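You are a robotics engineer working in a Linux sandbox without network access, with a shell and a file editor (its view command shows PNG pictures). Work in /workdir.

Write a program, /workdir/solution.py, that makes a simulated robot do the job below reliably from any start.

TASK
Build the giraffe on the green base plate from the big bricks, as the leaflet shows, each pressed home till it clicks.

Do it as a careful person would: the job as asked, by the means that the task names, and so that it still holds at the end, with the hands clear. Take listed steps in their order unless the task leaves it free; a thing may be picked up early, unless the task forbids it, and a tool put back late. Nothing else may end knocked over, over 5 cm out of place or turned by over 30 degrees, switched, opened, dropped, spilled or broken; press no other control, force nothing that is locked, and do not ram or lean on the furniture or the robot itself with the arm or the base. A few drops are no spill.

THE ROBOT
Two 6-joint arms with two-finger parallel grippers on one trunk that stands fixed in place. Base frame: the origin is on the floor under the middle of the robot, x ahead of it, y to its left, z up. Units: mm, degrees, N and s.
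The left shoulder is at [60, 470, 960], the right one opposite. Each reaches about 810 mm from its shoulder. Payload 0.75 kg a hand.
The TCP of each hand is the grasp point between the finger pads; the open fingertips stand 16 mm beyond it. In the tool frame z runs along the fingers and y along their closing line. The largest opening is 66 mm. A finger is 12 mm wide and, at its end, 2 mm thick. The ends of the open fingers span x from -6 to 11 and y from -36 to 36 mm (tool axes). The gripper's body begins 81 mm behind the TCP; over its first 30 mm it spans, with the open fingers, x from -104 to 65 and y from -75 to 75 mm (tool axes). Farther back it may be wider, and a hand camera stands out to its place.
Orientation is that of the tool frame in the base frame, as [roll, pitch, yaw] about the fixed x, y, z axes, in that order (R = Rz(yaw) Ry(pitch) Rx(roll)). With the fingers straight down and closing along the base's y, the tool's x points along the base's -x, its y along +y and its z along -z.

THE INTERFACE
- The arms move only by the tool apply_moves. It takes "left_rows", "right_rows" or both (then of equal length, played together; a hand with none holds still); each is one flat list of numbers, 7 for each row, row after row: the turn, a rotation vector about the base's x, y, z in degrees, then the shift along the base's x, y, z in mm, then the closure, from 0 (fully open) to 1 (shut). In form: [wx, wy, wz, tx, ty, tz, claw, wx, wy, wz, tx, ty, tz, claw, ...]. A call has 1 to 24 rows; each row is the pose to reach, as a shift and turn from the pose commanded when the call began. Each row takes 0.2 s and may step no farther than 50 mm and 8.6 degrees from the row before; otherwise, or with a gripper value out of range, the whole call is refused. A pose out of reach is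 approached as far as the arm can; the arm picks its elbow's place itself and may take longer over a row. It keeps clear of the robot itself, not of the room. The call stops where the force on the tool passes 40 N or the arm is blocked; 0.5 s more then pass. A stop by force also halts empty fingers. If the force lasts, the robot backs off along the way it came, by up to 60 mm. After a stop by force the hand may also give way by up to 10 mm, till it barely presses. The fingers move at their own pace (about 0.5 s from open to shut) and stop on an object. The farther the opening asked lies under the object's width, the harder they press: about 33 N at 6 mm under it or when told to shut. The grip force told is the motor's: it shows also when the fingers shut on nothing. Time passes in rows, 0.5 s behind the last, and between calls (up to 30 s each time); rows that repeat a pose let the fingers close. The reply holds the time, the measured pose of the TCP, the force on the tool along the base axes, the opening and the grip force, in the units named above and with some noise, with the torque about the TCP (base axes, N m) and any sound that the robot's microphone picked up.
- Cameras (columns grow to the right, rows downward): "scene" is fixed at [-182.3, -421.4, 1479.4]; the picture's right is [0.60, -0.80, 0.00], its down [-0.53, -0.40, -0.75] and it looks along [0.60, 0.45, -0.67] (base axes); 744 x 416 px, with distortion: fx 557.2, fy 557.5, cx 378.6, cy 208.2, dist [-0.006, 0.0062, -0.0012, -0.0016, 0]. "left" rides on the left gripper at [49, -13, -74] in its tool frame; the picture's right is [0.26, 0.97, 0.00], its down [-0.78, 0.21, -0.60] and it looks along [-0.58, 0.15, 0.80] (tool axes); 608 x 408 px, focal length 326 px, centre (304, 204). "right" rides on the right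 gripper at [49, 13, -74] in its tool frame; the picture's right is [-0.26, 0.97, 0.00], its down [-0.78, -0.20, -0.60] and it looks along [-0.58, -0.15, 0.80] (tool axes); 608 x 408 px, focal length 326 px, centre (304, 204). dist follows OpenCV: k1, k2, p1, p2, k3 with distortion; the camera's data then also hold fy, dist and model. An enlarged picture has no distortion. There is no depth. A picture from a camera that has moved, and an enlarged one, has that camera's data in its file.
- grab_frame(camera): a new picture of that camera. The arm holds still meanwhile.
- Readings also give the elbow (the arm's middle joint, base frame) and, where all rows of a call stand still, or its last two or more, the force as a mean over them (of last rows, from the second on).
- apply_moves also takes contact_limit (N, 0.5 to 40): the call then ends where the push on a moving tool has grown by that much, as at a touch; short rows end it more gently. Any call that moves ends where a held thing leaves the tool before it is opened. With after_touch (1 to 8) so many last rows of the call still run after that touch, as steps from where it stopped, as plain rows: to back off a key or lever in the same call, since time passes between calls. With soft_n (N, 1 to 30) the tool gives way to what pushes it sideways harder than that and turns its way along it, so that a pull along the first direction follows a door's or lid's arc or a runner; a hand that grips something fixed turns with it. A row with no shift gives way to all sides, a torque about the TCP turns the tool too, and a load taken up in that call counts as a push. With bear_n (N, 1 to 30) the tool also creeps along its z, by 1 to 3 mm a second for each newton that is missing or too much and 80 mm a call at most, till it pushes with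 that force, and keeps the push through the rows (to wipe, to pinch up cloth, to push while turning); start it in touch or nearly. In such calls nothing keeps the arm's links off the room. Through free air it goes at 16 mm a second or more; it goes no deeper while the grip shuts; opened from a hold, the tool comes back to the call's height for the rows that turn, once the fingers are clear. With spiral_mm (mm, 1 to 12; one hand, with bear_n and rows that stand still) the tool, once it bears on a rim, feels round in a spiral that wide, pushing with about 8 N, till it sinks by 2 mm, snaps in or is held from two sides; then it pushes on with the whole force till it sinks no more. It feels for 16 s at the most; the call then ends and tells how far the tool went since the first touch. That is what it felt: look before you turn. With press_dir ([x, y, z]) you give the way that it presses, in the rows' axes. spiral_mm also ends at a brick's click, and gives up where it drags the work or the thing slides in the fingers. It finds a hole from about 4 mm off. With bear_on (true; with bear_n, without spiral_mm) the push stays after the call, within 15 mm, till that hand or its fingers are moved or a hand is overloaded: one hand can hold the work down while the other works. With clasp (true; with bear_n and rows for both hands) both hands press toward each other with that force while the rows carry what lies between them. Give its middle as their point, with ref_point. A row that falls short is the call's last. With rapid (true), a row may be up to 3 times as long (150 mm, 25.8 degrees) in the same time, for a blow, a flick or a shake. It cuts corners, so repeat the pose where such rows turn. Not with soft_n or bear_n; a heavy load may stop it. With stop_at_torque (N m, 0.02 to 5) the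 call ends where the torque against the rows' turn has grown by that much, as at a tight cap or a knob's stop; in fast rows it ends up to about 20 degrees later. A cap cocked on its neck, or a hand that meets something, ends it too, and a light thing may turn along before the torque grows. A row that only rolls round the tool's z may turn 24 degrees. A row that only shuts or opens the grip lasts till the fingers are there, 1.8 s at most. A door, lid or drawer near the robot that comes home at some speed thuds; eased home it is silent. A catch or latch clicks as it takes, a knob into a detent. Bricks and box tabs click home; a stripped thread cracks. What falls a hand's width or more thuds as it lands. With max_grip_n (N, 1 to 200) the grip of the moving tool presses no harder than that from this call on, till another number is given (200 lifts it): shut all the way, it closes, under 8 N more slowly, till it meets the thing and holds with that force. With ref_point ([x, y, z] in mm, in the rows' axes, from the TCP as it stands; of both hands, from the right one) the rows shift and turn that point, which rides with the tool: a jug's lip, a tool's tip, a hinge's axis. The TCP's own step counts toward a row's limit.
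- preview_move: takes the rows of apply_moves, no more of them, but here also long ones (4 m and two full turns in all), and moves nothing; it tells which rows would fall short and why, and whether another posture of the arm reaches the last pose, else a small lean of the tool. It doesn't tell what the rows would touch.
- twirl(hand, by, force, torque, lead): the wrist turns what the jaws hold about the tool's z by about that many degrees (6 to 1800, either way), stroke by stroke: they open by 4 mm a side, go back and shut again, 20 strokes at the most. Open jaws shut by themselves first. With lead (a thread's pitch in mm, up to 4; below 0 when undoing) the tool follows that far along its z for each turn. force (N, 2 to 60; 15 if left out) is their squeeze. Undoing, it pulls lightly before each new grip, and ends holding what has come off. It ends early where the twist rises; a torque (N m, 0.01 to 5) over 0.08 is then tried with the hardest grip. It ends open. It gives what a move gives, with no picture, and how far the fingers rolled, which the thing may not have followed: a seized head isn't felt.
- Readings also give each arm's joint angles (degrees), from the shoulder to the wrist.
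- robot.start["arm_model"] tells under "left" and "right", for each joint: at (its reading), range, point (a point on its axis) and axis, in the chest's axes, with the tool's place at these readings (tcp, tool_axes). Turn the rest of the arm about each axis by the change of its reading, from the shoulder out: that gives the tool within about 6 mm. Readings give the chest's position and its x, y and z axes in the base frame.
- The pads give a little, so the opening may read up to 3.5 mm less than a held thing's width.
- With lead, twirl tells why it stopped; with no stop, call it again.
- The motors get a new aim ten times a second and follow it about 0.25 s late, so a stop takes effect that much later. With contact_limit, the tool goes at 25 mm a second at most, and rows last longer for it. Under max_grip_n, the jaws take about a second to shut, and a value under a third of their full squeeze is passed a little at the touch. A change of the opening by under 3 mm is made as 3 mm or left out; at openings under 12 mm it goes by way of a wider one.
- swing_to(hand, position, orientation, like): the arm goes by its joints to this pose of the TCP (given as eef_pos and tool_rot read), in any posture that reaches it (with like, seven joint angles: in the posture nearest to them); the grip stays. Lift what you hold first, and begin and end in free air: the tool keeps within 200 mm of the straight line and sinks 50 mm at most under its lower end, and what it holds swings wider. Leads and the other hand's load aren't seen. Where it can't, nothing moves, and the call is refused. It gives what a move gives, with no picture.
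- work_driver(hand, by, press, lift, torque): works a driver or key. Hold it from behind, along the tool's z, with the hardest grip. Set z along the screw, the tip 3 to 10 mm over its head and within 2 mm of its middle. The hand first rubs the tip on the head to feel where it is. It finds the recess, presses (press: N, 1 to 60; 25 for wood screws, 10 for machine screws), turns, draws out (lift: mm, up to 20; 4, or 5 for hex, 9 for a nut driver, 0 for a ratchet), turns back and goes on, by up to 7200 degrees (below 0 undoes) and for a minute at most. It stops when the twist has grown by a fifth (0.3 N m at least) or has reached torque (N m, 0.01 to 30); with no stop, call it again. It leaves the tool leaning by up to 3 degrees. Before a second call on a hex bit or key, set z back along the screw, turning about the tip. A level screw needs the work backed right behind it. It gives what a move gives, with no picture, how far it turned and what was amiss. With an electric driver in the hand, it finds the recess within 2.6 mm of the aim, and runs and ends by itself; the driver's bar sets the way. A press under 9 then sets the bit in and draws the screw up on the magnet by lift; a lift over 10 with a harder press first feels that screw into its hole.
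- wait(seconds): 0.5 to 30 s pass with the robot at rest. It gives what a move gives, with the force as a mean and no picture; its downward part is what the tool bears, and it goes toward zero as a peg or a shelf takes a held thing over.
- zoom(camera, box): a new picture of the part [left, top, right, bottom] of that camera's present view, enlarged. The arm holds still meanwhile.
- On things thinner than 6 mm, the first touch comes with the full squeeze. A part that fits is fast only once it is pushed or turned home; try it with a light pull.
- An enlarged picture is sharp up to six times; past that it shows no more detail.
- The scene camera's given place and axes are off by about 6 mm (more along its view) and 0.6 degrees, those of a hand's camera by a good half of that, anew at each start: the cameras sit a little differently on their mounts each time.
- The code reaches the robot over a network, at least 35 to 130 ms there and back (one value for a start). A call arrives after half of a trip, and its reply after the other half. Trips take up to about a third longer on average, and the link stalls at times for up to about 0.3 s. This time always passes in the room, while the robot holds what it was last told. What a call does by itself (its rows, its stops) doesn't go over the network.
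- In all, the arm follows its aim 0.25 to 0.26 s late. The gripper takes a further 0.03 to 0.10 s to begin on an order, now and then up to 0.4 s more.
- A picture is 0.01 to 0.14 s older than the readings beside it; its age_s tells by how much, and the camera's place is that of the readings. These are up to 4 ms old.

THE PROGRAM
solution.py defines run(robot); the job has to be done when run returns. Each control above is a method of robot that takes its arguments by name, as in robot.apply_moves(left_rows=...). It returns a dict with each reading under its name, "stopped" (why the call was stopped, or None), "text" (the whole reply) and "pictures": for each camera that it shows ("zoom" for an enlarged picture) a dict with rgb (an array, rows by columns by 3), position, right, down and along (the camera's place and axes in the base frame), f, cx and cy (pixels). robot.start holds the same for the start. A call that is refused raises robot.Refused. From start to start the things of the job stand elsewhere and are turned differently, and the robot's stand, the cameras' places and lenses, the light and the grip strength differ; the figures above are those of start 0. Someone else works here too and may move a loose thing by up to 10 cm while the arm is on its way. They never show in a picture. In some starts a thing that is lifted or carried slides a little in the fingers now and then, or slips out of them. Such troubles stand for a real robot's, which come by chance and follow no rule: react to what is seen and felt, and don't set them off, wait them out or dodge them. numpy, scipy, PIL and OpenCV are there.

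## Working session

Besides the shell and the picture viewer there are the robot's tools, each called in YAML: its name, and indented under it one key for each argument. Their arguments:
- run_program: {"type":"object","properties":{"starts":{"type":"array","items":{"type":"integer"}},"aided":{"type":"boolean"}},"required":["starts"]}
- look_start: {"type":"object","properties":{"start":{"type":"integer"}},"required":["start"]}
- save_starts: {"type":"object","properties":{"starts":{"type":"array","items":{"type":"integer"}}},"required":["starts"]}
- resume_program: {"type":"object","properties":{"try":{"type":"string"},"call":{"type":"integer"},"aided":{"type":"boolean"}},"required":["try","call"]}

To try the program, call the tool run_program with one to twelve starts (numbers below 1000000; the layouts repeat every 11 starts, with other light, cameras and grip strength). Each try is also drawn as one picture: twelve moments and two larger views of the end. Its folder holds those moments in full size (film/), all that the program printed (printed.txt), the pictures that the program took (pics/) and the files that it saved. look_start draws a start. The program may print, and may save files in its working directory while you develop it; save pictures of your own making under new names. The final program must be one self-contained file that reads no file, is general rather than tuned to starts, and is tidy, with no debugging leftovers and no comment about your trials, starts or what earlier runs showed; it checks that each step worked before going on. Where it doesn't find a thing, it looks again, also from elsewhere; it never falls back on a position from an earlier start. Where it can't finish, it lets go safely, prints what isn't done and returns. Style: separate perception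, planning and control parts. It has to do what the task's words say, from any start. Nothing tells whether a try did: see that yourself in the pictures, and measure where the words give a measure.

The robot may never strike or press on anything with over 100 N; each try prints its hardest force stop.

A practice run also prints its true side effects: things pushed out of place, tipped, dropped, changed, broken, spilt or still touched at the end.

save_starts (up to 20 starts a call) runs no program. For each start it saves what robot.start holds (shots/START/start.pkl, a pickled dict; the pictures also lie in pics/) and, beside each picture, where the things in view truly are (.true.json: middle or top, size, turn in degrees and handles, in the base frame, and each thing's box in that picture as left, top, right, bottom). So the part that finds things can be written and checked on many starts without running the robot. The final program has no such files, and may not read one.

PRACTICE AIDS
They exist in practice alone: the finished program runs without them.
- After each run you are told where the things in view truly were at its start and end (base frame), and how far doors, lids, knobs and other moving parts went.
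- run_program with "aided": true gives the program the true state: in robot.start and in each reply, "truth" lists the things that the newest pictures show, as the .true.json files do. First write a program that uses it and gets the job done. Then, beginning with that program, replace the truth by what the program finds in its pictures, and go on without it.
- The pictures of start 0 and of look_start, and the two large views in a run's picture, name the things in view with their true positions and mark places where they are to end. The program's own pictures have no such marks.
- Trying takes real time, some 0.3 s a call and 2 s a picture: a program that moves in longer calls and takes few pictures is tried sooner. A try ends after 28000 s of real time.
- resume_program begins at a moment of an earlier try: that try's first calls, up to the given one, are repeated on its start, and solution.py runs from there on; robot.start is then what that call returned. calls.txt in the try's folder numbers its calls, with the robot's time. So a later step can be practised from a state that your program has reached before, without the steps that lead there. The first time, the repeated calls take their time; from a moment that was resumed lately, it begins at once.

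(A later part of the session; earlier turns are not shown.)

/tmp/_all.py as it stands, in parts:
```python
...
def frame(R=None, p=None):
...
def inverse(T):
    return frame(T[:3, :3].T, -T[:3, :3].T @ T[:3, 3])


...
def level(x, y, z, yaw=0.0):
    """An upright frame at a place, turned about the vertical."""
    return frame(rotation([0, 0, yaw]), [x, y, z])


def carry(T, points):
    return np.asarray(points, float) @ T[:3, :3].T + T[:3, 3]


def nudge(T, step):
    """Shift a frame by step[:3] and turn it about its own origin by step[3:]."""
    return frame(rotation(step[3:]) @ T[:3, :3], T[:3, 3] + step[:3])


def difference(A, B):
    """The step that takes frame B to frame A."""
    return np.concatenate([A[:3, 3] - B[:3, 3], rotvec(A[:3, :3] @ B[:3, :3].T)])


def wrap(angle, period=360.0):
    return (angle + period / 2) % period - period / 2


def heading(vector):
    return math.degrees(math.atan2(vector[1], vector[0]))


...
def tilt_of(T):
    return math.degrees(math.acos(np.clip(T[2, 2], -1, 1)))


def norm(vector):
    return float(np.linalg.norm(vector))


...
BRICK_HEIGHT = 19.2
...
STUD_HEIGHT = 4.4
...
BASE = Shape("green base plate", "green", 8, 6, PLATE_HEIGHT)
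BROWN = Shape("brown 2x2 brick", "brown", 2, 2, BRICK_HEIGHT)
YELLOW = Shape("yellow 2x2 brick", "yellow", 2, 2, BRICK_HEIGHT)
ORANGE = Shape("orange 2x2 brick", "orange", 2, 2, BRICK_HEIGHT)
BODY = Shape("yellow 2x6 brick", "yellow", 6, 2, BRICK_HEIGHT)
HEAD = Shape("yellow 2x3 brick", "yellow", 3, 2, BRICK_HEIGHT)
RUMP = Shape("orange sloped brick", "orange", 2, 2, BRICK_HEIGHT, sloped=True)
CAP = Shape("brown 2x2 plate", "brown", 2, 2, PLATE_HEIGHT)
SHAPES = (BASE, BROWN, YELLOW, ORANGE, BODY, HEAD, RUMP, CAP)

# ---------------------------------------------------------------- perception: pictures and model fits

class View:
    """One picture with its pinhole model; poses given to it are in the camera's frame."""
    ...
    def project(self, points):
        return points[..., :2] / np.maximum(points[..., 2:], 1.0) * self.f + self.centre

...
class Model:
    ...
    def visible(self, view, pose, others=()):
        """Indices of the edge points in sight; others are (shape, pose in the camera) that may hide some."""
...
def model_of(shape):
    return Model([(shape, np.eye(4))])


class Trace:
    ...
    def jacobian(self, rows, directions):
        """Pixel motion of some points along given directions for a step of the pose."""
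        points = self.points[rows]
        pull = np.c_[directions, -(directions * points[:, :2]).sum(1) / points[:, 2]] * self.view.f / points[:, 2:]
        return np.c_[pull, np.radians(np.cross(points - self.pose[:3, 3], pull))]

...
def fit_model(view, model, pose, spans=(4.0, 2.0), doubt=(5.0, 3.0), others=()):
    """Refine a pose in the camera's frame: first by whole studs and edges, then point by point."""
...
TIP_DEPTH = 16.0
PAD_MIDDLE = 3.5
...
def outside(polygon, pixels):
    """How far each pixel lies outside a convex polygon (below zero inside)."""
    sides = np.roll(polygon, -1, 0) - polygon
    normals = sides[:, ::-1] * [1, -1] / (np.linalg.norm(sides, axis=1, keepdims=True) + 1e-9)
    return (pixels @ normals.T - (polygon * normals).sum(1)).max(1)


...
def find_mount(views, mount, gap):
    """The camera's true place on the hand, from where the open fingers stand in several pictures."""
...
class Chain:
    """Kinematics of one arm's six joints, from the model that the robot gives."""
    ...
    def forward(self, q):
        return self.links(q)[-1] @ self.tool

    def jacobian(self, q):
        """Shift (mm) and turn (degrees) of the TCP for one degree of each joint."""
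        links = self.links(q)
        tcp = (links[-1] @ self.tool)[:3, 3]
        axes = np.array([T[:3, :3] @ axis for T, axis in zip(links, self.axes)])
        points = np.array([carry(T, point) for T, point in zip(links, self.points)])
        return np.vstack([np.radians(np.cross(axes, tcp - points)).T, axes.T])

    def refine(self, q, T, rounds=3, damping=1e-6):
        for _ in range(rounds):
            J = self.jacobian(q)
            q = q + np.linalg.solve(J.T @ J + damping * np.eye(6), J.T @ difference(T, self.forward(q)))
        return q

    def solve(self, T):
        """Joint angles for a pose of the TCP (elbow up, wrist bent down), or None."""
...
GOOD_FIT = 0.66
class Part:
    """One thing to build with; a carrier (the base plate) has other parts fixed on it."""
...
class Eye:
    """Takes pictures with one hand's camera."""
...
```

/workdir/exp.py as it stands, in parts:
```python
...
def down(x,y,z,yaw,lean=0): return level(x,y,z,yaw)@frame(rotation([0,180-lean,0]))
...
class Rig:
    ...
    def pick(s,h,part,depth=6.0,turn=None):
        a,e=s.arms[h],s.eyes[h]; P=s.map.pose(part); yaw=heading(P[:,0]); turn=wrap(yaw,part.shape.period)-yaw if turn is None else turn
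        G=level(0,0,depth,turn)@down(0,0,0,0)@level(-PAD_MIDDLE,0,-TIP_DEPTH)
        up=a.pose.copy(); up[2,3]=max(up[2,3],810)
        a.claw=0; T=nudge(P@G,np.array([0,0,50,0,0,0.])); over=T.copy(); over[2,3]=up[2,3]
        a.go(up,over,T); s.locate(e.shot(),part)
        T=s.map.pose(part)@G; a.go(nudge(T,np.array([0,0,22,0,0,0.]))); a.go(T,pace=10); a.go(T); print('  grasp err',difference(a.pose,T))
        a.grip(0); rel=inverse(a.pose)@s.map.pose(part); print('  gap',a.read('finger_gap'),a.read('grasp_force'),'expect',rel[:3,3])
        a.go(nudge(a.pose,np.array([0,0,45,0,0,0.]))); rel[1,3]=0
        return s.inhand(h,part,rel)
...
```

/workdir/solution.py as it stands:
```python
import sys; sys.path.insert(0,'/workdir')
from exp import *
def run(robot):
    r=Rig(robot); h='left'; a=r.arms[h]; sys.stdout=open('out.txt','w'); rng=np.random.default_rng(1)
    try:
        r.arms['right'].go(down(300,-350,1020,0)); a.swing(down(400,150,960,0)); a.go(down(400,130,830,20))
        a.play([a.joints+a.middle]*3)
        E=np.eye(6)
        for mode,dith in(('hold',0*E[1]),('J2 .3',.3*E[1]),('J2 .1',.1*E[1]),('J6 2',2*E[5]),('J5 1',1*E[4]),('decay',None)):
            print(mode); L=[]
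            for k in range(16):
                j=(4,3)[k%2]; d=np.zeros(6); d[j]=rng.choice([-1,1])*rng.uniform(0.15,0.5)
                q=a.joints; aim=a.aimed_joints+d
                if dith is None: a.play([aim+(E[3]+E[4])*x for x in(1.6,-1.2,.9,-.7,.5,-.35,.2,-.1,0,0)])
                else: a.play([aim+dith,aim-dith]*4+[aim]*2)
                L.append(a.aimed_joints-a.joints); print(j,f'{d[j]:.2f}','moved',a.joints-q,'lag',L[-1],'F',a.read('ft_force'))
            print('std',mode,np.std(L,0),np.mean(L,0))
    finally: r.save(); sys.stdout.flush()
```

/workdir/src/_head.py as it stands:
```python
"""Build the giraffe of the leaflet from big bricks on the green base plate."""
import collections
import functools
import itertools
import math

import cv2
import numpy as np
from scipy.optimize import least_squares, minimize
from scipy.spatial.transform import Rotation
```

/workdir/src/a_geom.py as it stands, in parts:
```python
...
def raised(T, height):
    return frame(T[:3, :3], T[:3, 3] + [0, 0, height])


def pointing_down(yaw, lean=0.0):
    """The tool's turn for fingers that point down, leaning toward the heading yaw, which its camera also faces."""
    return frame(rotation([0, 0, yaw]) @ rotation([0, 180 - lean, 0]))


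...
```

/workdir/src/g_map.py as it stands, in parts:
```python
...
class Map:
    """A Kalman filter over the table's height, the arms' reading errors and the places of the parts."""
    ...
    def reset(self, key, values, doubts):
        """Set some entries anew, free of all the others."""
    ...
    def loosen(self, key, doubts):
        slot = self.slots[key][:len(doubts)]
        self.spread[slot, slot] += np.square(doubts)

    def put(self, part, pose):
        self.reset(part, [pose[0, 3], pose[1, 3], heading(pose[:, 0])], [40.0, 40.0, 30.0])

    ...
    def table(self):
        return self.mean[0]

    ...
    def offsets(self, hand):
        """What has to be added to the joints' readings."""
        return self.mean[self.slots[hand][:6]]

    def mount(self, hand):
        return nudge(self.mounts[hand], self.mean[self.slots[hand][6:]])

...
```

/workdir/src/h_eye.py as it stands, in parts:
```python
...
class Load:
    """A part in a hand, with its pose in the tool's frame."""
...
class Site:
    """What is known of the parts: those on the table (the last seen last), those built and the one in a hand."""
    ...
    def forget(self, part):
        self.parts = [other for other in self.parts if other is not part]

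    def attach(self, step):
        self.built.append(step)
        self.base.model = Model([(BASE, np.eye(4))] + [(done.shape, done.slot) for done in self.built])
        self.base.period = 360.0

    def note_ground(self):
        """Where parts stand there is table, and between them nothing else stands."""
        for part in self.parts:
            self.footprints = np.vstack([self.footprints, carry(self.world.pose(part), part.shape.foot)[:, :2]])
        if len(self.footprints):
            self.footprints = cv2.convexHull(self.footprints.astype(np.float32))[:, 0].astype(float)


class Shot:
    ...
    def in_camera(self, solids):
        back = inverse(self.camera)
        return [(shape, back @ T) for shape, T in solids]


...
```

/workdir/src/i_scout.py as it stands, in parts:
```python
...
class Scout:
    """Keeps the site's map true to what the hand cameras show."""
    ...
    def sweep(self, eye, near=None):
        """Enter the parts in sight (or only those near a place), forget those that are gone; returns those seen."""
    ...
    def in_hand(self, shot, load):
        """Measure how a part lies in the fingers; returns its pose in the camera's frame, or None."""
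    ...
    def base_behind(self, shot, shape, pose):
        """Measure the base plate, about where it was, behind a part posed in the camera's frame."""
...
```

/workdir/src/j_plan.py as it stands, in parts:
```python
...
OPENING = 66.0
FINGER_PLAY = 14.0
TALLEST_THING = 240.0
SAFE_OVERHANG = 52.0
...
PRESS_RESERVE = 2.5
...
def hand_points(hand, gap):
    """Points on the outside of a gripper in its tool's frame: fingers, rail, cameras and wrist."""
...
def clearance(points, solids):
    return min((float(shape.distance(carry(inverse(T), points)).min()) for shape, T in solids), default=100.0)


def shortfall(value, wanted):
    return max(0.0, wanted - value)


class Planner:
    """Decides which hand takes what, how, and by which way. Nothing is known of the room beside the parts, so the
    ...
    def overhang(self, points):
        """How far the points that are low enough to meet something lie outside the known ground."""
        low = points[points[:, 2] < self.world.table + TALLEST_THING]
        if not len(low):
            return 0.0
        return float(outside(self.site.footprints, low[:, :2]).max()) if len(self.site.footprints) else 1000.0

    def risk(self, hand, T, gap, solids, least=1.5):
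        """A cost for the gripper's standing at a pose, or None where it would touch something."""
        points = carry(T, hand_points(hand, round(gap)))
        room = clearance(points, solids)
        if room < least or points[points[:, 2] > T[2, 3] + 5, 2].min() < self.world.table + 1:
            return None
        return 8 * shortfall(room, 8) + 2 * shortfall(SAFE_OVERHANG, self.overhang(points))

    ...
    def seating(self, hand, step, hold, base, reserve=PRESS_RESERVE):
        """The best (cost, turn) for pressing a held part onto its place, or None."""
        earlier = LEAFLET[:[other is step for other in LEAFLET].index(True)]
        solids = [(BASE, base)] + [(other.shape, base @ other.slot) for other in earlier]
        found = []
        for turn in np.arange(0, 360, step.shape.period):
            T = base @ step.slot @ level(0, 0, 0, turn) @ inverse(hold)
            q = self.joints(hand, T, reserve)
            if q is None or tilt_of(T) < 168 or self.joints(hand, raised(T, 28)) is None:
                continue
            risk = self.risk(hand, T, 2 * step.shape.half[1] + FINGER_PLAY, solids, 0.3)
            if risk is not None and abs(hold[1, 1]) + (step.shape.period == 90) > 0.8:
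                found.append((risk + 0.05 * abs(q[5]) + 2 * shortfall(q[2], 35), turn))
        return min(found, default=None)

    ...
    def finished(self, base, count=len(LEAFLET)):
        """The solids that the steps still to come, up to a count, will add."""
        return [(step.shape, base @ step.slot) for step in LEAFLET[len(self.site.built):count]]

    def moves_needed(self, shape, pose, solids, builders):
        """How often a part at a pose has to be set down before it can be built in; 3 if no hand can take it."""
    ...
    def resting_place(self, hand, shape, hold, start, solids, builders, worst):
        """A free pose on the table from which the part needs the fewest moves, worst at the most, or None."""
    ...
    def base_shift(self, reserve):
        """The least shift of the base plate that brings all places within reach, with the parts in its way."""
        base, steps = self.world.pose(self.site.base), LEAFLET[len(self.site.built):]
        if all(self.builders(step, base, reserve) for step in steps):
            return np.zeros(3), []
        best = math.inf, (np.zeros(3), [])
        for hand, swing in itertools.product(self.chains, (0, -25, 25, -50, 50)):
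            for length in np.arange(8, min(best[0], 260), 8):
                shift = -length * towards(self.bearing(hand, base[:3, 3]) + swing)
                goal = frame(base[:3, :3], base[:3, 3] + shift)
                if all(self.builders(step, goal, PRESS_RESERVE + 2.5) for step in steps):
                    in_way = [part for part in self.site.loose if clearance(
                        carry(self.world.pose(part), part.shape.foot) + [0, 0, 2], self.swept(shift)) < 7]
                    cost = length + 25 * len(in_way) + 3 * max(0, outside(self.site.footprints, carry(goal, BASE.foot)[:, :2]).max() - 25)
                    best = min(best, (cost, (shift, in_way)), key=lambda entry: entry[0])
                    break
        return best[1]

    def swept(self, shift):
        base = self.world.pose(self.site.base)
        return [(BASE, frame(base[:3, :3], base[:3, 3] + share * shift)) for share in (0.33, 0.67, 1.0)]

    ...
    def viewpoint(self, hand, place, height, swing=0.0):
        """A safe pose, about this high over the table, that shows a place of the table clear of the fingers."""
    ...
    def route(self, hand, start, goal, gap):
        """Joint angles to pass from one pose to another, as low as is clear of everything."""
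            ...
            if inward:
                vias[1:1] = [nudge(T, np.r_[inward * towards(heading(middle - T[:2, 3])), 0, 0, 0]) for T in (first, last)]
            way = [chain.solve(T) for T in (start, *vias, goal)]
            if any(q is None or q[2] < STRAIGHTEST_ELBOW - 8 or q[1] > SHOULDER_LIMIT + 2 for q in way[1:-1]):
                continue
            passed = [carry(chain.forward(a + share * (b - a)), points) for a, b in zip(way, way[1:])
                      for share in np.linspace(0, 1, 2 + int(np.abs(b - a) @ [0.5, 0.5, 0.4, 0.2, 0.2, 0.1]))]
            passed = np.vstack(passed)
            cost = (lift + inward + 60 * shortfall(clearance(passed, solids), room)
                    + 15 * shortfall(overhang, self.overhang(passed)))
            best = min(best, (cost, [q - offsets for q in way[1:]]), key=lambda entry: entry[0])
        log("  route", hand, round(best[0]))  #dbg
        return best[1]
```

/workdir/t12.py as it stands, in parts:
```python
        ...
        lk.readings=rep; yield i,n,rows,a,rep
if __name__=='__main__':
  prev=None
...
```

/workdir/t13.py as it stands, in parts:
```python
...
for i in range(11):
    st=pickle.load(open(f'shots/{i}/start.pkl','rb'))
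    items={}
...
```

```bash
cd /workdir && python - <<'E'
s=open('src/j_plan.py').read()
s=s.replace('''def shortfall(value, wanted):
    return max(0.0, wanted - value)''','''def excess(value, limit):
    return max(0.0, value - limit)''')
s=s.replace('8 * shortfall(room, 8) + 2 * shortfall(SAFE_OVERHANG, self.overhang(points))','8 * excess(8, room) + 2 * excess(self.overhang(points), SAFE_OVERHANG)')
s=s.replace('2 * shortfall(q[2], 35)','2 * excess(35, q[2])')
s=s.replace('60 * shortfall(clearance(passed, solids), room)','60 * excess(room, clearance(passed, solids))').replace('15 * shortfall(overhang, self.overhang(passed))','15 * excess(self.overhang(passed), overhang)')
s=s.replace('3 * max(0, outside(self.site.footprints, carry(goal, BASE.foot)[:, :2]).max() - 25)','3 * excess(self.overhang(carry(goal, BASE.foot)), 25)')
open('src/j_plan.py','w').write(s)
E
cat > src/k_arm.py <<'E'
# ---------------------------------------------------------------- control: one arm

DEAD_BAND = np.array([0.24, 0.72, 0.22, 0.14, 0.17, 0.2])
SAG = np.array([0.0, -1.1, -0.5, 0.0, 0.0, 0.0])
FINE_STEP = np.array([0.035, 0.04, 0.05, 0.04, 0.04, 0.15])
STIFFNESS = np.array([2.0, 4.5, 4.0, 1.0, 2.4, 0.5])


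class Mishap(Exception):
    """Something did not go as planned; the job may go on after a new look."""


class Link:
    """The line to the robot; keeps the newest readings and counts the clicks heard."""

    def __init__(self, robot):
        self.robot, self.readings, self.clicks = robot, robot.start, 0

    def call(self, name, **arguments):
        try:
            reply = getattr(self.robot, name)(**arguments)
        except self.robot.Refused as refusal:
            raise Mishap(f"{name} was refused: {refusal}") from refusal
        record(name, arguments, reply)  #dbg
        if "left_eef_pos" in reply:
            self.readings = reply
        self.clicks += any(line.startswith("heard") and "click" in line for line in reply["text"].splitlines())
        return reply


class Arm:
    """Moves one arm to true poses, allowing for its reading errors and each joint's dead band."""

    def __init__(self, link, hand, world):
        self.link, self.hand, self.world, self.chain = link, hand, world, world.chains[hand]
        self.aim, self.claw, self.middle = self.read_pose, 0.0, SAG.copy()

    def read(self, name):
        return self.link.readings[f"{self.hand}_{name}"]

    @property
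    def gap(self):
        return self.read("finger_gap")

    @property
    def read_pose(self):
        return tool_pose(self.link.readings, self.hand)

    @property
    def joints(self):
        """The joints' readings, sharpened by the reading of the tool's pose."""
        told = np.array(self.read("joint angles"), float)[self.chain.used]
        J = self.chain.jacobian(told)
        return told + np.linalg.solve(J.T @ J + np.eye(6), J.T @ difference(self.read_pose, self.chain.forward(told)))

    @property
    def pose(self):
        return self.chain.forward(self.joints + self.world.offsets(self.hand))

    @property
    def aimed_joints(self):
        return self.chain.refine(self.joints, self.aim, 4, 1e-3)

    def joints_for(self, T):
        q = self.chain.solve(T)
        if q is None:
            raise Mishap("a pose is out of reach")
        return self.chain.refine(q, T, 1, 1e-3) - self.world.offsets(self.hand)

    def play(self, aims):
        """Send joint aims as rows, with rows between where a step would be too long."""
        poses, last, before = [], self.aim, self.aimed_joints
        for q in aims:
            length = np.abs(self.chain.jacobian((q + before) / 2) @ (q - before))
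            count = int(max(norm(length[:3]) / 40, norm(length[3:]) / 7)) + 1
            while True:
                rows = [self.chain.forward(before + (q - before) * (i + 1) / count) for i in range(count)]
                steps = [difference(B, A) for A, B in zip([last] + rows, rows)]
                if all(norm(step[:3]) < 48 and norm(step[3:]) < 8.3 for step in steps):
                    break
                count += 1
            poses, last, before = poses + rows, rows[-1], q
        while poses:
            count = 1 + max(i for i, T in enumerate(poses[:24]) if i == 0 or norm(difference(T, self.aim)[3:]) < 170)
            steps = [difference(T, self.aim) for T in poses[:count]]
            rows = [float(value) for step in steps for value in (*step[3:], *step[:3], self.claw)]
            reply = self.link.call("apply_moves", **{self.hand + "_rows": rows})
            self.aim, poses = poses[count - 1], poses[count:]
            if reply["stopped"] or "out of reach" in reply["text"]:
                self.aim = self.read_pose
                raise Mishap(f"the {self.hand} arm stopped: {reply['stopped'] or 'out of reach'}")

    def swing(self, T):
        """Go by the joints to a pose as it reads; from then on the commanded pose is known exactly."""
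        angles = Rotation.from_matrix(T[:3, :3]).as_euler("xyz", degrees=True)
        self.link.call("swing_to", hand=self.hand, position=T[:3, 3].tolist(), orientation=angles.tolist(),
                       like=self.read("joint angles"))
        self.aim, self.middle = T, SAG.copy()

    def learn(self, before, pushed):
        """Note where each joint's dead band lies, from how a move ended."""
        now = self.joints
        lag, moved = self.aimed_joints - now, now - before
        surplus = (lag - self.middle) * pushed - DEAD_BAND
        surplus = np.where(moved * pushed < FINE_STEP, np.maximum(surplus, 0), surplus)
        share = 0.5 if np.abs(moved).max() < 8 else 0.8
        self.middle += pushed * surplus * [share, share, share, 0.25, 0.2, 0.25]

    def follow(self, goals, free=True):
        """Lead the joints through these angles, each aimed ahead by its dead band; free if nothing is touched."""
        start = rest = self.joints
        aim, pushed, aims = self.aimed_joints, np.zeros(6), []
        for goal in goals:
            moving = np.abs(goal - rest) > FINE_STEP
            pushed = np.where(moving, np.sign(goal - rest), pushed)
            aim = np.where(moving, goal + self.middle + pushed * DEAD_BAND, aim)
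            rest = np.where(moving, goal, rest)
            aims.append(aim)
        self.play(aims + [aim] * 2)
        if free:
            self.learn(np.where((rest - start) * pushed > 0, start, self.joints - pushed), pushed)

    def go(self, *poses, pace=40.0, free=True):
        """Move the TCP along straight lines through true poses, slowing down at the end."""
        way, last = [], self.pose
        for T in poses:
            step = difference(T, last)
            count = int(max(norm(step[:3]) / pace, norm(step[3:]) / 7)) + 1
            way += [nudge(last, step * (i + 1) / count) for i in range(count)]
            last = T
        if norm(step[:3]) / count > 12:
            way.insert(-1, nudge(last, -0.3 * step / count))
        self.follow([self.joints_for(T) for T in way], free)

    def point_jacobian(self, point):
        """Shift of a point of the tool and turn of the tool for one degree of each joint."""
        J = self.chain.jacobian(self.joints + self.world.offsets(self.hand))
        return np.vstack([J[:3] + np.radians(np.cross(J[3:].T, self.pose[:3, :3] @ point)).T, J[3:]])

    def trim(self, point, shift, turn, free=True):
        """Shift a point of the tool sideways and turn the tool about the vertical, by the wrist alone."""
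        change = np.linalg.solve(self.point_jacobian(point)[[0, 1, 5], 3:], [*shift[:2], turn])
        self.follow([self.joints + np.append(np.zeros(3), change)], free)

    def push_aims(self, point, force):
        """How far the joints' aims must lead for a point of the tool to push down with a force."""
        return -force * np.degrees(self.point_jacobian(point)[2]) / 1000 / STIFFNESS

    def ease(self):
        """Aim so that the hand rests where it is without pushing."""
        self.play([self.joints + self.middle] * 2)

    def grip(self, gap):
        self.claw = 1 - min(gap, OPENING) / OPENING
        self.play([self.aimed_joints])

E
cat >> src/f_kin.py <<'E'
def tool_pose(readings, hand):
    turn = Rotation.from_euler("xyz", readings[hand + "_tool_rot"], degrees=True)
    return frame(turn.as_matrix(), readings[hand + "_eef_pos"])

E
cat > src/m_work.py <<'E'
# ---------------------------------------------------------------- control: the hands' skills

HANDS = ("left", "right")
SURVEY_HEIGHT = 280.0
HOVER = 45.0
CAUGHT_HEIGHT = 3.85
CATCH_RADIUS = 0.8
LANDINGS = 30


class Hands:
    """Looking, picking, setting down, raking and pressing, each checked by what is seen, felt and heard."""

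    def __init__(self, robot):
        self.link, start = Link(robot), robot.start
        mounts = {hand: inverse(tool_pose(start, hand)) @ View(start["pictures"][hand]).told for hand in HANDS}
        self.world = Map({hand: Chain(start, hand) for hand in HANDS}, mounts)
        self.site = Site(self.world)
        self.scout, self.planner = Scout(self.site), Planner(self.site)
        self.arms = {hand: Arm(self.link, hand, self.world) for hand in HANDS}
        self.eyes = {hand: Eye(self.arms[hand], self.world) for hand in HANDS}
        self.busy = None

    def rest_pose(self, hand):
        x, y, _ = self.world.chains[hand].shoulder
        return level(x + 270, 0.85 * y, self.world.table + SURVEY_HEIGHT + 40) @ pointing_down(0)

    def wake(self):
        for hand, arm in self.arms.items():
            arm.grip(OPENING)
            arm.swing(raised(arm.read_pose, excess(self.rest_pose(hand)[2, 3], arm.read_pose[2, 3])))
        for hand, arm in self.arms.items():
            arm.go(self.rest_pose(hand))

    def move(self, hand, T):
        arm = self.arms[hand]
        way = self.planner.route(hand, arm.pose, T, arm.gap)
        if way is None:
            raise Mishap("no way was found")
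        arm.follow([q for q in way for _ in range(1 + (q is not way[-1]))])

    def park(self):
        if self.busy:
            self.move(self.busy, self.rest_pose(self.busy))
            self.busy = None

    def travel(self, hand, T):
        """Bring a hand to a pose, with the other one out of the way."""
        if self.busy != hand:
            self.park()
        self.busy = hand
        self.move(hand, T)

    def look_at(self, hand, place, height=SURVEY_HEIGHT, swing=0.0):
        T = self.planner.viewpoint(hand, place, height, swing)
        if T is not None:
            self.travel(hand, T)
        return T is not None

    def calibrate(self, hand, places):
        """Find the camera's place on the hand from the fingers against the changing ground."""
        views = [self.eyes[hand].shot().view for place, swing in zip(places, itertools.cycle((25, -25)))
                 if self.look_at(hand, place, swing=swing)]
        if views:
            self.world.mounts[hand] = find_mount(views, self.world.mounts[hand], self.arms[hand].gap)
        log("mount", hand, len(views), self.world.mounts[hand][:3, 3])  #dbg

    def check_load(self, shot=None):
        """See how the part lies in the fingers; returns its pose in the camera's frame."""
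        load = self.site.load
        if self.arms[load.hand].gap < load.shape.half[1]:
            raise Mishap(f"the {load.shape.name} has slipped out")
        points = carry(inverse(self.world.mount(load.hand)) @ load.hold, load.shape.hull)
        pose = self.scout.in_hand(shot or self.eyes[load.hand].shot(points), load)
        if pose is None:
            raise Mishap(f"the {load.shape.name} lies oddly in the fingers")
        return pose

    def pick(self, part, grasp):
        arm, world = self.arms[grasp.hand], self.world
        self.planner.failures[grasp.key] += 1
        log("PICK", part.shape.name, grasp.hand, world.pose(part)[:2, 3], "cost", round(grasp.cost), "lean", grasp.key[-1])  #dbg
        arm.claw = 1 - grasp.gap / OPENING
        for _ in range(3):
            hover = world.pose(part) @ inverse(grasp.hold) @ level(0, 0, -HOVER - 8)
            self.travel(grasp.hand, hover)
            world.loosen(part, [1.5, 1.5, 2.0])
            seen = self.scout.sweep(self.eyes[grasp.hand], hover[:3, 3] + (HOVER + 8) * hover[:3, 2])
            if part not in seen:
                self.planner.failures[grasp.key] -= any(seen)
                return
            T = world.pose(part) @ inverse(grasp.hold)
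            if norm(difference(T @ level(0, 0, -HOVER - 8), arm.pose)) < 9:
                break
        arm.go(raised(T, 24))
        arm.go(T, pace=10)
        for _ in range(4):
            miss = difference(arm.pose, T)
            if abs(miss[2]) < (0.7 if part.shape is CAP else 1.5) and norm(miss[:2]) < 2.0:
                break
            arm.go(T)
        log("  grasp miss", miss)  #dbg
        if norm(miss[:3]) > 5:
            raise Mishap("the fingers met something")
        arm.grip(0)
        log("  gap", arm.gap, arm.read("grasp_force"))  #dbg
        self.site.forget(part)
        if abs(arm.gap + 1 - (grasp.gap - FINGER_PLAY)) > 3:
            arm.grip(grasp.gap)
            raise Mishap(f"the {part.shape.name} was missed")
        hold = inverse(arm.pose) @ world.pose(part)
        hold[1, 3] = 0
        self.site.load = Load(grasp.hand, part.shape, hold)
        self.planner.failures[grasp.key] -= 1
        arm.go(raised(arm.pose, HOVER), pace=20)
        self.check_load()

    def release(self):
        arm = self.arms[self.site.load.hand]
        arm.ease()
        arm.grip(arm.gap + 1 + FINGER_PLAY)
        self.site.load = None
        arm.go(raised(arm.pose, 12), raised(arm.pose, HOVER), pace=15)

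    def set_down(self, pose):
        load = self.site.load
        arm = self.arms[load.hand]
        log("SET DOWN", load.shape.name, pose[:2, 3])  #dbg
        self.travel(load.hand, raised(pose @ inverse(load.hold), HOVER))
        self.check_load()
        T = pose @ inverse(load.hold)
        arm.go(raised(T, 8), pace=20)
        arm.go(raised(T, -1), pace=5, free=False)
        part = Part(load.shape)
        self.world.put(part, arm.pose @ load.hold, [3.0, 3.0, 5.0])
        log("  down miss", difference(arm.pose, T))  #dbg
        self.release()
        self.site.add(part)

    def rake(self, part, rake):
        """Draw a part over the table with the shut fingertips on its top."""
        arm = self.arms[rake.hand]
        log("RAKE", part.shape.name, rake.hand, rake.touch[:3, 3], rake.shift, "lean", round(180 - tilt_of(rake.touch)))  #dbg
        arm.claw = 1.0
        self.travel(rake.hand, raised(rake.touch, 30))
        arm.go(raised(rake.touch, 8), pace=15)
        pressed = raised(rake.touch, -3)
        arm.go(pressed, pace=5, free=False)
        log("  rake at", difference(arm.pose, rake.touch), arm.read("ft_force"))  #dbg
        before = arm.pose
        arm.go(nudge(pressed, np.r_[rake.shift, 0, 0, 0]), pace=5, free=False)
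        log("  raked", difference(arm.pose, before), arm.read("ft_force"))  #dbg
        pose = nudge(self.world.pose(part), np.r_[(arm.pose - before)[:2, 3], 0, 0, 0, 0])
        self.world.put(part, pose, [8.0, 8.0, 20.0])
        arm.ease()
        arm.go(raised(arm.pose, 35), pace=15)
        arm.grip(OPENING)

    def sight(self, step, turn):
        """Look at the held part over its place; returns the place's pose and how far the part is off it."""
        shot = self.eyes[self.site.load.hand].shot()
        pose = self.check_load(shot)
        base = self.scout.base_behind(shot, step.shape, pose)
        if base is None:
            self.site.forget(self.site.base)
            raise Mishap("the base plate is not where it was")
        place = base @ step.slot @ level(0, 0, 0, turn)
        off = difference(inverse(place) @ pose, np.eye(4))
        log("  off", off)  #dbg
        return shot.camera @ place, off

    def land(self, arm, place):
        """Lower the held part to just over the studs, bring it true by the wrist, and let it down on them."""
        hold = self.site.load.hold
        point, T = hold[:3, 3], place @ inverse(hold)

        def miss():
            return difference(arm.pose @ hold, raised(place, STUD_HEIGHT))

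        if miss()[2] < 5:
            arm.go(raised(T, 12))
        arm.go(raised(T, STUD_HEIGHT + 2.0), pace=4)
        slides = 0
        for _ in range(10):
            off, sink = miss(), arm.point_jacobian(point)[:3, 1]
            landing = off[:3] - sink * max(off[2], 0) / sink[2]
            log("   at", off, "landing", landing[:2])  #dbg
            slides += off[2] < 0.15
            if off[2] > 1.5:
                arm.follow([arm.joints + (0.8 - off[2]) / sink[2] * np.eye(6)[1]])
            elif norm(landing[:2]) < 0.4 and abs(off[5]) < 0.6 or off[2] < CAUGHT_HEIGHT - STUD_HEIGHT or slides > 2:
                break
            else:
                arm.trim(point, -landing, -off[5], free=off[2] > 0.3)
        aim = arm.aimed_joints
        aim[1] = max(aim[1], (arm.joints + arm.middle + DEAD_BAND)[1]) + 0.45
        arm.play([aim] * 2)
        log("   landed", miss(), arm.read("ft_force"))  #dbg

    def push(self, arm, point, forces):
        """Press down harder and harder till a click is heard, and once more."""
        aim, clicks = arm.aimed_joints, self.link.clicks
        for force in forces:
            clicked = self.link.clicks > clicks
            arm.play([aim + arm.push_aims(point, force)] * 2)
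            log("   push", force, carry(arm.pose, point), arm.read("ft_force"), self.link.clicks)  #dbg
            if clicked:
                break

    def seat(self, step, turn):
        """Set the held part on its studs, trying until they catch, and press it down."""
        load = self.site.load
        arm = self.arms[load.hand]
        log("SEAT", step.shape.name, load.hand, turn)  #dbg
        place = self.world.pose(self.site.base) @ step.slot @ level(0, 0, 0, turn)
        self.travel(load.hand, raised(place @ inverse(load.hold), 26))
        place, off = self.sight(step, turn)
        for attempt in range(LANDINGS):
            if tilt_of(place @ inverse(load.hold)) < 166:
                break
            self.land(arm, place)
            place, off = self.sight(step, turn)
            if off[2] > CAUGHT_HEIGHT - 0.3 and norm(off[:2]) < CATCH_RADIUS + 0.2:
                aim = arm.aimed_joints
                arm.play([aim + arm.push_aims(load.hold[:3, 3], 6)] * 2)
                place, off = self.sight(step, turn)
            if off[2] < CAUGHT_HEIGHT and norm(off[:2]) < CATCH_RADIUS:
                log("  CAUGHT after", attempt + 1)  #dbg
                self.push(arm, load.hold[:3, 3], (4, 8, 12, 16, 20))
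                self.release()
                return
        raise Mishap(f"the {step.shape.name} would not catch on its studs")

    def inspect(self, hand, step):
        """How far the corners of a part that was put on lie from their place (sideways, up), or None."""
        shot = self.eyes[hand].shot()
        expected = inverse(shot.camera) @ self.world.pose(self.site.base) @ step.slot
        others = shot.in_camera([solid for solid in self.site.solids() if solid[0] is not BASE])
        fit = fit_model(shot.view, model_of(step.shape), expected, (3.0, 1.5), (3.0, 3.0), others)
        base = self.scout.base_behind(shot, step.shape, fit.pose) if fit.score > GOOD_FIT else None
        if base is None:
            return None
        miss = carry(inverse(base @ step.slot) @ fit.pose, step.shape.corners) - step.shape.corners
        log(f"  inspect {fit.score:.2f}", miss.mean(0), miss[:, 2].max())  #dbg
        return norm(miss.mean(0)[:2]), miss[:, 2].max()

    def thumb(self, hand, step):
        """Press a part home from above with the shut fingertips."""
        arm = self.arms[hand]
        tip = np.array([PAD_MIDDLE, 0, TIP_DEPTH])
        view = arm.pose
        arm.grip(0)
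        for spot in step.spots:
            pose = self.world.pose(self.site.base) @ step.slot
            yaw = heading(pose[:, 0]) + 90 * round(wrap(heading(-view[:, 0]) - heading(pose[:, 0])) / 90)
            T = level(*carry(pose, spot)) @ pointing_down(yaw) @ level(*-tip)
            arm.go(raised(T, 14))
            arm.go(raised(T, 2), pace=4, free=False)
            self.push(arm, tip, (8, 16, 22, 27, 31))
            arm.ease()
            arm.go(raised(T, 14))
        arm.go(view)
        arm.grip(OPENING)

E
cat > src/n_job.py <<'E'
# ---------------------------------------------------------------- the job

MOST_ACTIONS = 40


class Unfinished(Exception):
    """The job cannot be carried on."""


class Job:
    """Works through the leaflet; each action is chosen anew from what is known of the table."""

    def __init__(self, robot):
        self.hands = Hands(robot)
        self.site, self.world, self.planner = self.hands.site, self.hands.world, self.hands.planner
        self.last_place = None

    def lookouts(self, hand, side=0.35):
        """Places on the table ahead of an arm, part way out to its shoulder's side."""
        x, y, _ = self.world.chains[hand].shoulder
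        return [np.array([x + ahead, side * y, 0]) for ahead in (270, 370, 470, 560)]

    def survey(self):
        self.hands.wake()
        for hand in HANDS:
            self.hands.calibrate(hand, self.lookouts(hand)[::-1])
            for place in self.lookouts(hand):
                if self.hands.look_at(hand, place):
                    self.hands.scout.sweep(self.hands.eyes[hand])
        self.search(*SHAPES, fully=True)
        self.site.note_ground()
        if self.site.base in self.site.parts and self.world.pose(self.site.base)[0, 0] < 0:
            self.world.mean[self.world.slots[self.site.base][2]] += 180
        log("table", self.world.table, [(h, self.world.offsets(h)) for h in HANDS], +self.site.missing())  #dbg

    def search(self, *shapes, fully=False):
        """Look from more and more places until a part of each shape is known (or, fully, all of them)."""
        load, views = self.site.load, []
        if self.last_place is not None:
            for (x, y), height in zip(((0, 0), (-80, 0), (80, 0), (0, 120), (0, -120)), (200, 200, 200, 240, 240)):
                place = self.last_place + [x, y, 0]
                views += [(min(HANDS, key=lambda hand: norm(place - self.world.chains[hand].shoulder)), place, height, 0)]
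        for side, swing in ((0.05, 0), (0.35, 30), (0.7, 0), (0.35, -30), (0.1, 60)):
            views += [(hand, place, SURVEY_HEIGHT, swing) for hand in HANDS for place in self.lookouts(hand, side)]
        for hand, place, height, swing in views:
            missing, known = self.site.missing(), {part.shape for part in self.site.parts}
            if all(missing[shape] <= 0 or not fully and shape in known for shape in shapes):
                break
            hand = load.hand if load else hand
            log("SEARCH", [s.name for s in shapes if missing[s] > 0], hand, place)  #dbg
            if any(self.hands.look_at(hand, place, lift, swing) for lift in (height, SURVEY_HEIGHT)):
                self.hands.scout.sweep(self.hands.eyes[hand])
        return all(any(part.shape is shape for part in self.site.parts) for shape in shapes)

    def next_use(self, shape):
        return next(step for step in LEAFLET[len(self.site.built):] if step.shape is shape)

    def setting(self, shape, part=None):
        """What a new place for a part must keep clear of, and the hands that will build it in."""
        shift, _ = self.planner.base_shift(self.reserve)
        base, step = nudge(self.world.pose(self.site.base), np.r_[shift, 0, 0, 0]), self.next_use(shape)
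        count = [other is step for other in LEAFLET].index(True)
        solids = self.site.solids(but=part) + self.planner.swept(shift) + self.planner.finished(base, count)
        return solids, self.planner.builders(step, base, 0.0) or list(HANDS)

    @property
    def reserve(self):
        return PRESS_RESERVE + (0.0 if self.site.built else 1.2)

    def shift_part(self, part, worst):
        """Take up a part for which there is a place with at most that many moves to go; else rake it nearer."""
        pose, (solids, builders) = self.world.pose(part), self.setting(part.shape, part)
        grasps = [grasp for hand in HANDS for grasp in self.planner.grasps(hand, part.shape, pose, self.site.solids(but=part))]
        for allowed in range(worst + 1):
            for grasp in sorted(grasps, key=lambda grasp: grasp.cost):
                if self.planner.resting_place(grasp.hand, part.shape, grasp.hold, pose[:3, 3], solids + [(part.shape, pose)],
                                              builders, allowed) is not None:
                    self.last_place = pose[:3, 3]
                    return self.hands.pick(part, grasp)
        self.draw(part)

    def draw(self, part, shift=None):
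        rake = self.planner.rake(part, shift)
        if rake is None:
            raise Unfinished(f"the {part.shape.name} is out of reach")
        self.last_place = self.world.pose(part)[:3, 3]
        if self.observe(rake.hand, part):
            self.hands.rake(part, self.planner.rake(part, shift) or rake)
            self.observe(rake.hand, part)

    def observe(self, hand, part):
        """Look at a part from near by; True if it is still about where it was."""
        place = self.world.pose(part)[:3, 3]
        for height, swing in ((130, 0), (190, 0), (130, 40), (SURVEY_HEIGHT, 0)):
            if self.hands.look_at(hand, place, height, swing) and part in self.hands.scout.sweep(self.hands.eyes[hand], place):
                return norm(self.world.pose(part)[:3, 3] - place) < 12
            if part not in self.site.parts:
                return False
        self.site.forget(part)
        return False

    def fetch(self, step):
        """With empty hands: make room, bring the base plate within reach, or take up a part for this step."""
        site, planner, base = self.site, self.planner, self.world.pose(self.site.base)
        shift, in_way = planner.base_shift(self.reserve)
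        if shift.any():
            return self.shift_part(in_way[0], 2) if in_way else self.draw(site.base, shift)
        builders = planner.builders(step, base)
        if not builders:
            raise Unfinished("the base plate is out of reach")
        choices = []
        for part in site.loose:
            pose, solids = self.world.pose(part), site.solids(but=part)
            moves = planner.moves_needed(part.shape, pose, solids, builders)
            if part.shape is step.shape:
                choices.append((moves, part))
            elif moves[0] < 3 and step.slot[2, 3] > 2 * BRICK_HEIGHT and planner.moves_needed(
                    part.shape, pose, solids + planner.finished(base, len(site.built) + 1), HANDS)[0] == 3:
                return self.shift_part(part, 2)
        (moves, _), part = min(choices, key=lambda choice: choice[0])
        pose, ways = self.world.pose(part), []
        for hand in builders:
            for grasp in planner.grasps(hand, part.shape, pose, site.solids(but=part), upright=True):
                seating = planner.seating(hand, step, grasp.hold, base)
                ways += [(grasp.cost + 0.3 * seating[0], grasp)] if seating else []
        if not ways:
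            return self.shift_part(part, max(0, moves - 1))
        self.last_place = pose[:3, 3]
        self.hands.pick(part, min(ways, key=lambda way: way[0])[1])

    def deliver(self, step):
        """With a part in hand: build it in if that is due and can be done, or else set it down at a better place."""
        load, planner, base = self.site.load, self.planner, self.world.pose(self.site.base)
        due = load.shape is step.shape and not planner.base_shift(self.reserve)[0].any()
        seating = planner.seating(load.hand, step, load.hold, base, PRESS_RESERVE - 0.5) if due else None
        if seating:
            self.last_place = base[:3, 3]
            clicks = self.hands.link.clicks
            self.hands.seat(step, seating[1])
            return self.finish(load.hand, step, clicks)
        solids, builders = self.setting(load.shape)
        here = self.hands.arms[load.hand].pose[:3, 3]
        pose = planner.resting_place(load.hand, load.shape, load.hold, here, solids, builders, 3)
        if pose is None:
            raise Unfinished(f"there is no room to set the {load.shape.name} down")
        self.last_place = pose[:3, 3]
        self.hands.set_down(pose)

    def finish(self, hand, step, clicks):
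        """See that a part that was put on has clicked and sits flat; press it again if not."""
        for attempt in range(4):
            miss = self.hands.inspect(hand, step)
            if miss is None or miss[0] > 1.5:
                raise Mishap(f"the {step.shape.name} is not on its place")
            if miss[1] < 1.2 and (self.hands.link.clicks > clicks or attempt > 1):
                log("BUILT", step.shape.name, self.hands.link.clicks - clicks)  #dbg
                return self.site.attach(step)
            self.hands.thumb(hand, step)
        raise Unfinished(f"the {step.shape.name} does not go home")

    def recover(self):
        """After a mishap: get the working hand into free air, and note if it has lost its part."""
        if self.hands.busy:
            arm, load = self.hands.arms[self.hands.busy], self.site.load
            self.last_place = arm.pose[:3, 3] * [1, 1, 0]
            if load and arm.gap < load.shape.half[1]:
                self.site.load = None
            if arm.pose[2, 3] < self.world.table + TALLEST_THING:
                arm.go(raised(arm.pose, 30), pace=15, free=False)
            arm.swing(arm.chain.forward(arm.joints + SAG))
            if not self.site.load:
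                arm.grip(OPENING)

    def build(self):
        self.survey()
        for number, step in enumerate(LEAFLET):
            for _ in range(MOST_ACTIONS):
                try:
                    wanted = [BASE] + ([] if self.site.load else [step.shape])
                    if not self.search(*wanted):
                        raise Unfinished(f"the {' or '.join(shape.name for shape in wanted)} was not found")
                    self.site.note_ground()
                    (self.deliver if self.site.load else self.fetch)(step)
                except Mishap as mishap:
                    print(f"Step {number + 1}: {mishap}; trying again.")
                    self.recover()
                if len(self.site.built) > number:
                    break
            else:
                raise Unfinished(f"the {step.shape.name} could not be put on")

    def withdraw(self):
        self.hands.park()


def run(robot):
    begin(robot)  #dbg
    job = Job(robot)
    try:
        job.build()
        print("The giraffe is built.")
    except (Unfinished, Mishap) as reason:
        left = ", ".join(step.shape.name for step in LEAFLET[len(job.site.built):])
        print(f"Not finished: {reason}. Still to be put on: {left}.")
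    job.withdraw()
E
python - <<'E'
s=open('/workdir/src/g_map.py').read()
s=s.replace('''    def put(self, part, pose):
        self.reset(part, [pose[0, 3], pose[1, 3], heading(pose[:, 0])], [40.0, 40.0, 30.0])''','''    def put(self, part, pose, doubts=(40.0, 40.0, 30.0)):
        self.reset(part, [pose[0, 3], pose[1, 3], heading(pose[:, 0])], doubts)''')
open('/workdir/src/g_map.py','w').write(s)
s=open('/workdir/src/j_plan.py').read()
open('/workdir/src/j_plan.py','w').write(s)
E
cat > dbg.py <<'E'
# development hooks, appended to the program for practice runs only
import sys as _sys, pickle as _pickle, atexit as _atexit, time as _time, os as _os
np.set_printoptions(linewidth=200,suppress=True,precision=2)
_D={'log':[],'n':0,'truth':{},'out':None,'t':0,'pic':0}
def log(*a):
    if _D['out']: print(f"[{len(_D['log'])}]",*a,file=_D['out'],flush=True)
_print=print
def print(*a,**k):
    _print(*a,**k)
    if not k: log('PRINT',*a)
def shape_of(name):
    if 'base' in name: return BASE
    if 'building' in name: return CAP
    if 'sloped' in name: return RUMP
    if 'six' in name: return BODY
    if 'three' in name: return HEAD
    if 'brick' in name: return {'b':BROWN,'y':YELLOW,'o':ORANGE}[name[0]]
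def begin(robot):
    _D['out']=open('out.txt','w'); _D['t']=_time.time(); record('start',{},robot.start); _D['log'].clear(); _D['start']={k:v for k,v in robot.start.items()}
    _atexit.register(end)
def end():
    log('real time',round(_time.time()-_D['t']),'cpu',round(_time.process_time())); _pickle.dump((_D['start'],_D['log']),open('log.pkl','wb'))
def record(name,kw,r):
    _D['log'].append((name,kw,{k:v for k,v in r.items() if k!='pictures'}))
    if r.get('truth') and r.get('pictures'): _D['truth']=r['truth']
    if name in('apply_moves','swing_to'):
        ex=[l for l in r['text'].split('\n') if not l.startswith(('left','right','t:','chest','stops so far'))]
        if ex or r['stopped']: log('   !!',r['stopped'],ex)
def truth(shape,pose):
    L=[t for t in _D['truth'] if shape_of(t['name']) is shape]
    if not L: return ''
    t=min(L,key=lambda t:norm(pose[:2,3]-t['centre'][:2]))
    return f"err {pose[:2,3]-t['centre'][:2]} {wrap(heading(pose[:,0])-t['yaw']-180*shape.sloped,shape.period):.1f}"
def draw(view,model,pose,img=None,col=(255,0,255),others=()):
    img=view.rgb.copy() if img is None else img
    if pose is None: return img
    idx=model.visible(view,pose,others)
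    for u,v in view.project(carry(pose,model.points[idx])): img[int(round(v)),int(round(u))]=col
    return img
def dump(shot,items,tag=''):
    if not _D['out']: return
    img=shot.view.rgb.copy()
    for m,P,o in items: img=draw(shot.view,m,P,img,others=o)
    _os.makedirs('v',exist_ok=True); cv2.imwrite(f"v/{len(_D['log']):04d}{tag}.jpg",img[...,::-1],[cv2.IMWRITE_JPEG_QUALITY,90])
E
cat > make.py <<'E'
import glob,sys,re
def source(debug):
    parts=[open(f).read().strip('\n') for f in ['/workdir/src/_head.py']+sorted(glob.glob('/workdir/src/[a-z]_*.py'))]
    s='\n\n\n'.join(parts)+'\n'
    if debug: return s+'\n\n'+open('/workdir/dbg.py').read()
    return ''.join(l for l in s.splitlines(True) if not l.rstrip().endswith('#dbg'))
if __name__=='__main__': open('/workdir/solution.py','w').write(source('final' not in sys.argv))
E
cat > load.py <<'E'
import make
_src=make.source(True); open('/tmp/_all.py','w').write(_src)
exec(compile(_src,'/tmp/_all.py','exec'))
E
cat > t16.py <<'E'
# offline run of the planner with ideal skills
from load import *
import load,pickle,json,glob,time,sys
def things(i):
    best={}
    for k in (i,i+11):
        for f in glob.glob(f'shots/{k}/pics/*.true.json'):
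            d=json.load(open(f))
            for t in (d if isinstance(d,list) else d['things']):
                if 'size' in t: best[(t['name'],round(t['centre'][0]),round(t['centre'][1]))]=t
    return list(best.values())
class R:
    class Refused(Exception): pass
def sim(i,verbose=True,mod=None):
    r=R(); r.start=pickle.load(open(f'shots/{i}/start.pkl','rb')); job=Job(r); H=job.hands; w=job.world; site=job.site; P=job.planner
    w.mean[0]=730; T=things(i)
    if mod: T=mod(T)
    for t in T:
        sh=shape_of(t['name'])
        if sh:
            p=site.base if sh is BASE else Part(sh); w.put(p,level(*t['centre'][:2],730,t['yaw']+180*sh.sloped)); site.parts.append(p)
    site.note_ground()
    if w.pose(site.base)[0,0]<0: w.mean[w.slots[site.base][2]]+=180
    drv=[t for t in T if t['name'] in('electric cross screwdriver','cross screwdriver') and t['centre'][1]<560]
    xmax=site.footprints[:,0].max()
    def true_room(pts):
        d=[np.linalg.norm((np.abs(pts-t['centre'])-np.array(t['size'])/2).clip(0),axis=1).min() for t in drv]
        c=np.array(drv[0]['centre'][:2])+(42 if 'elec' in drv[0]['name'] else -42,0)
        d.append(np.linalg.norm((np.abs(pts-[*c,765])-[95,35,35]).clip(0),axis=1).min())
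        low=pts[pts[:,2]<995]
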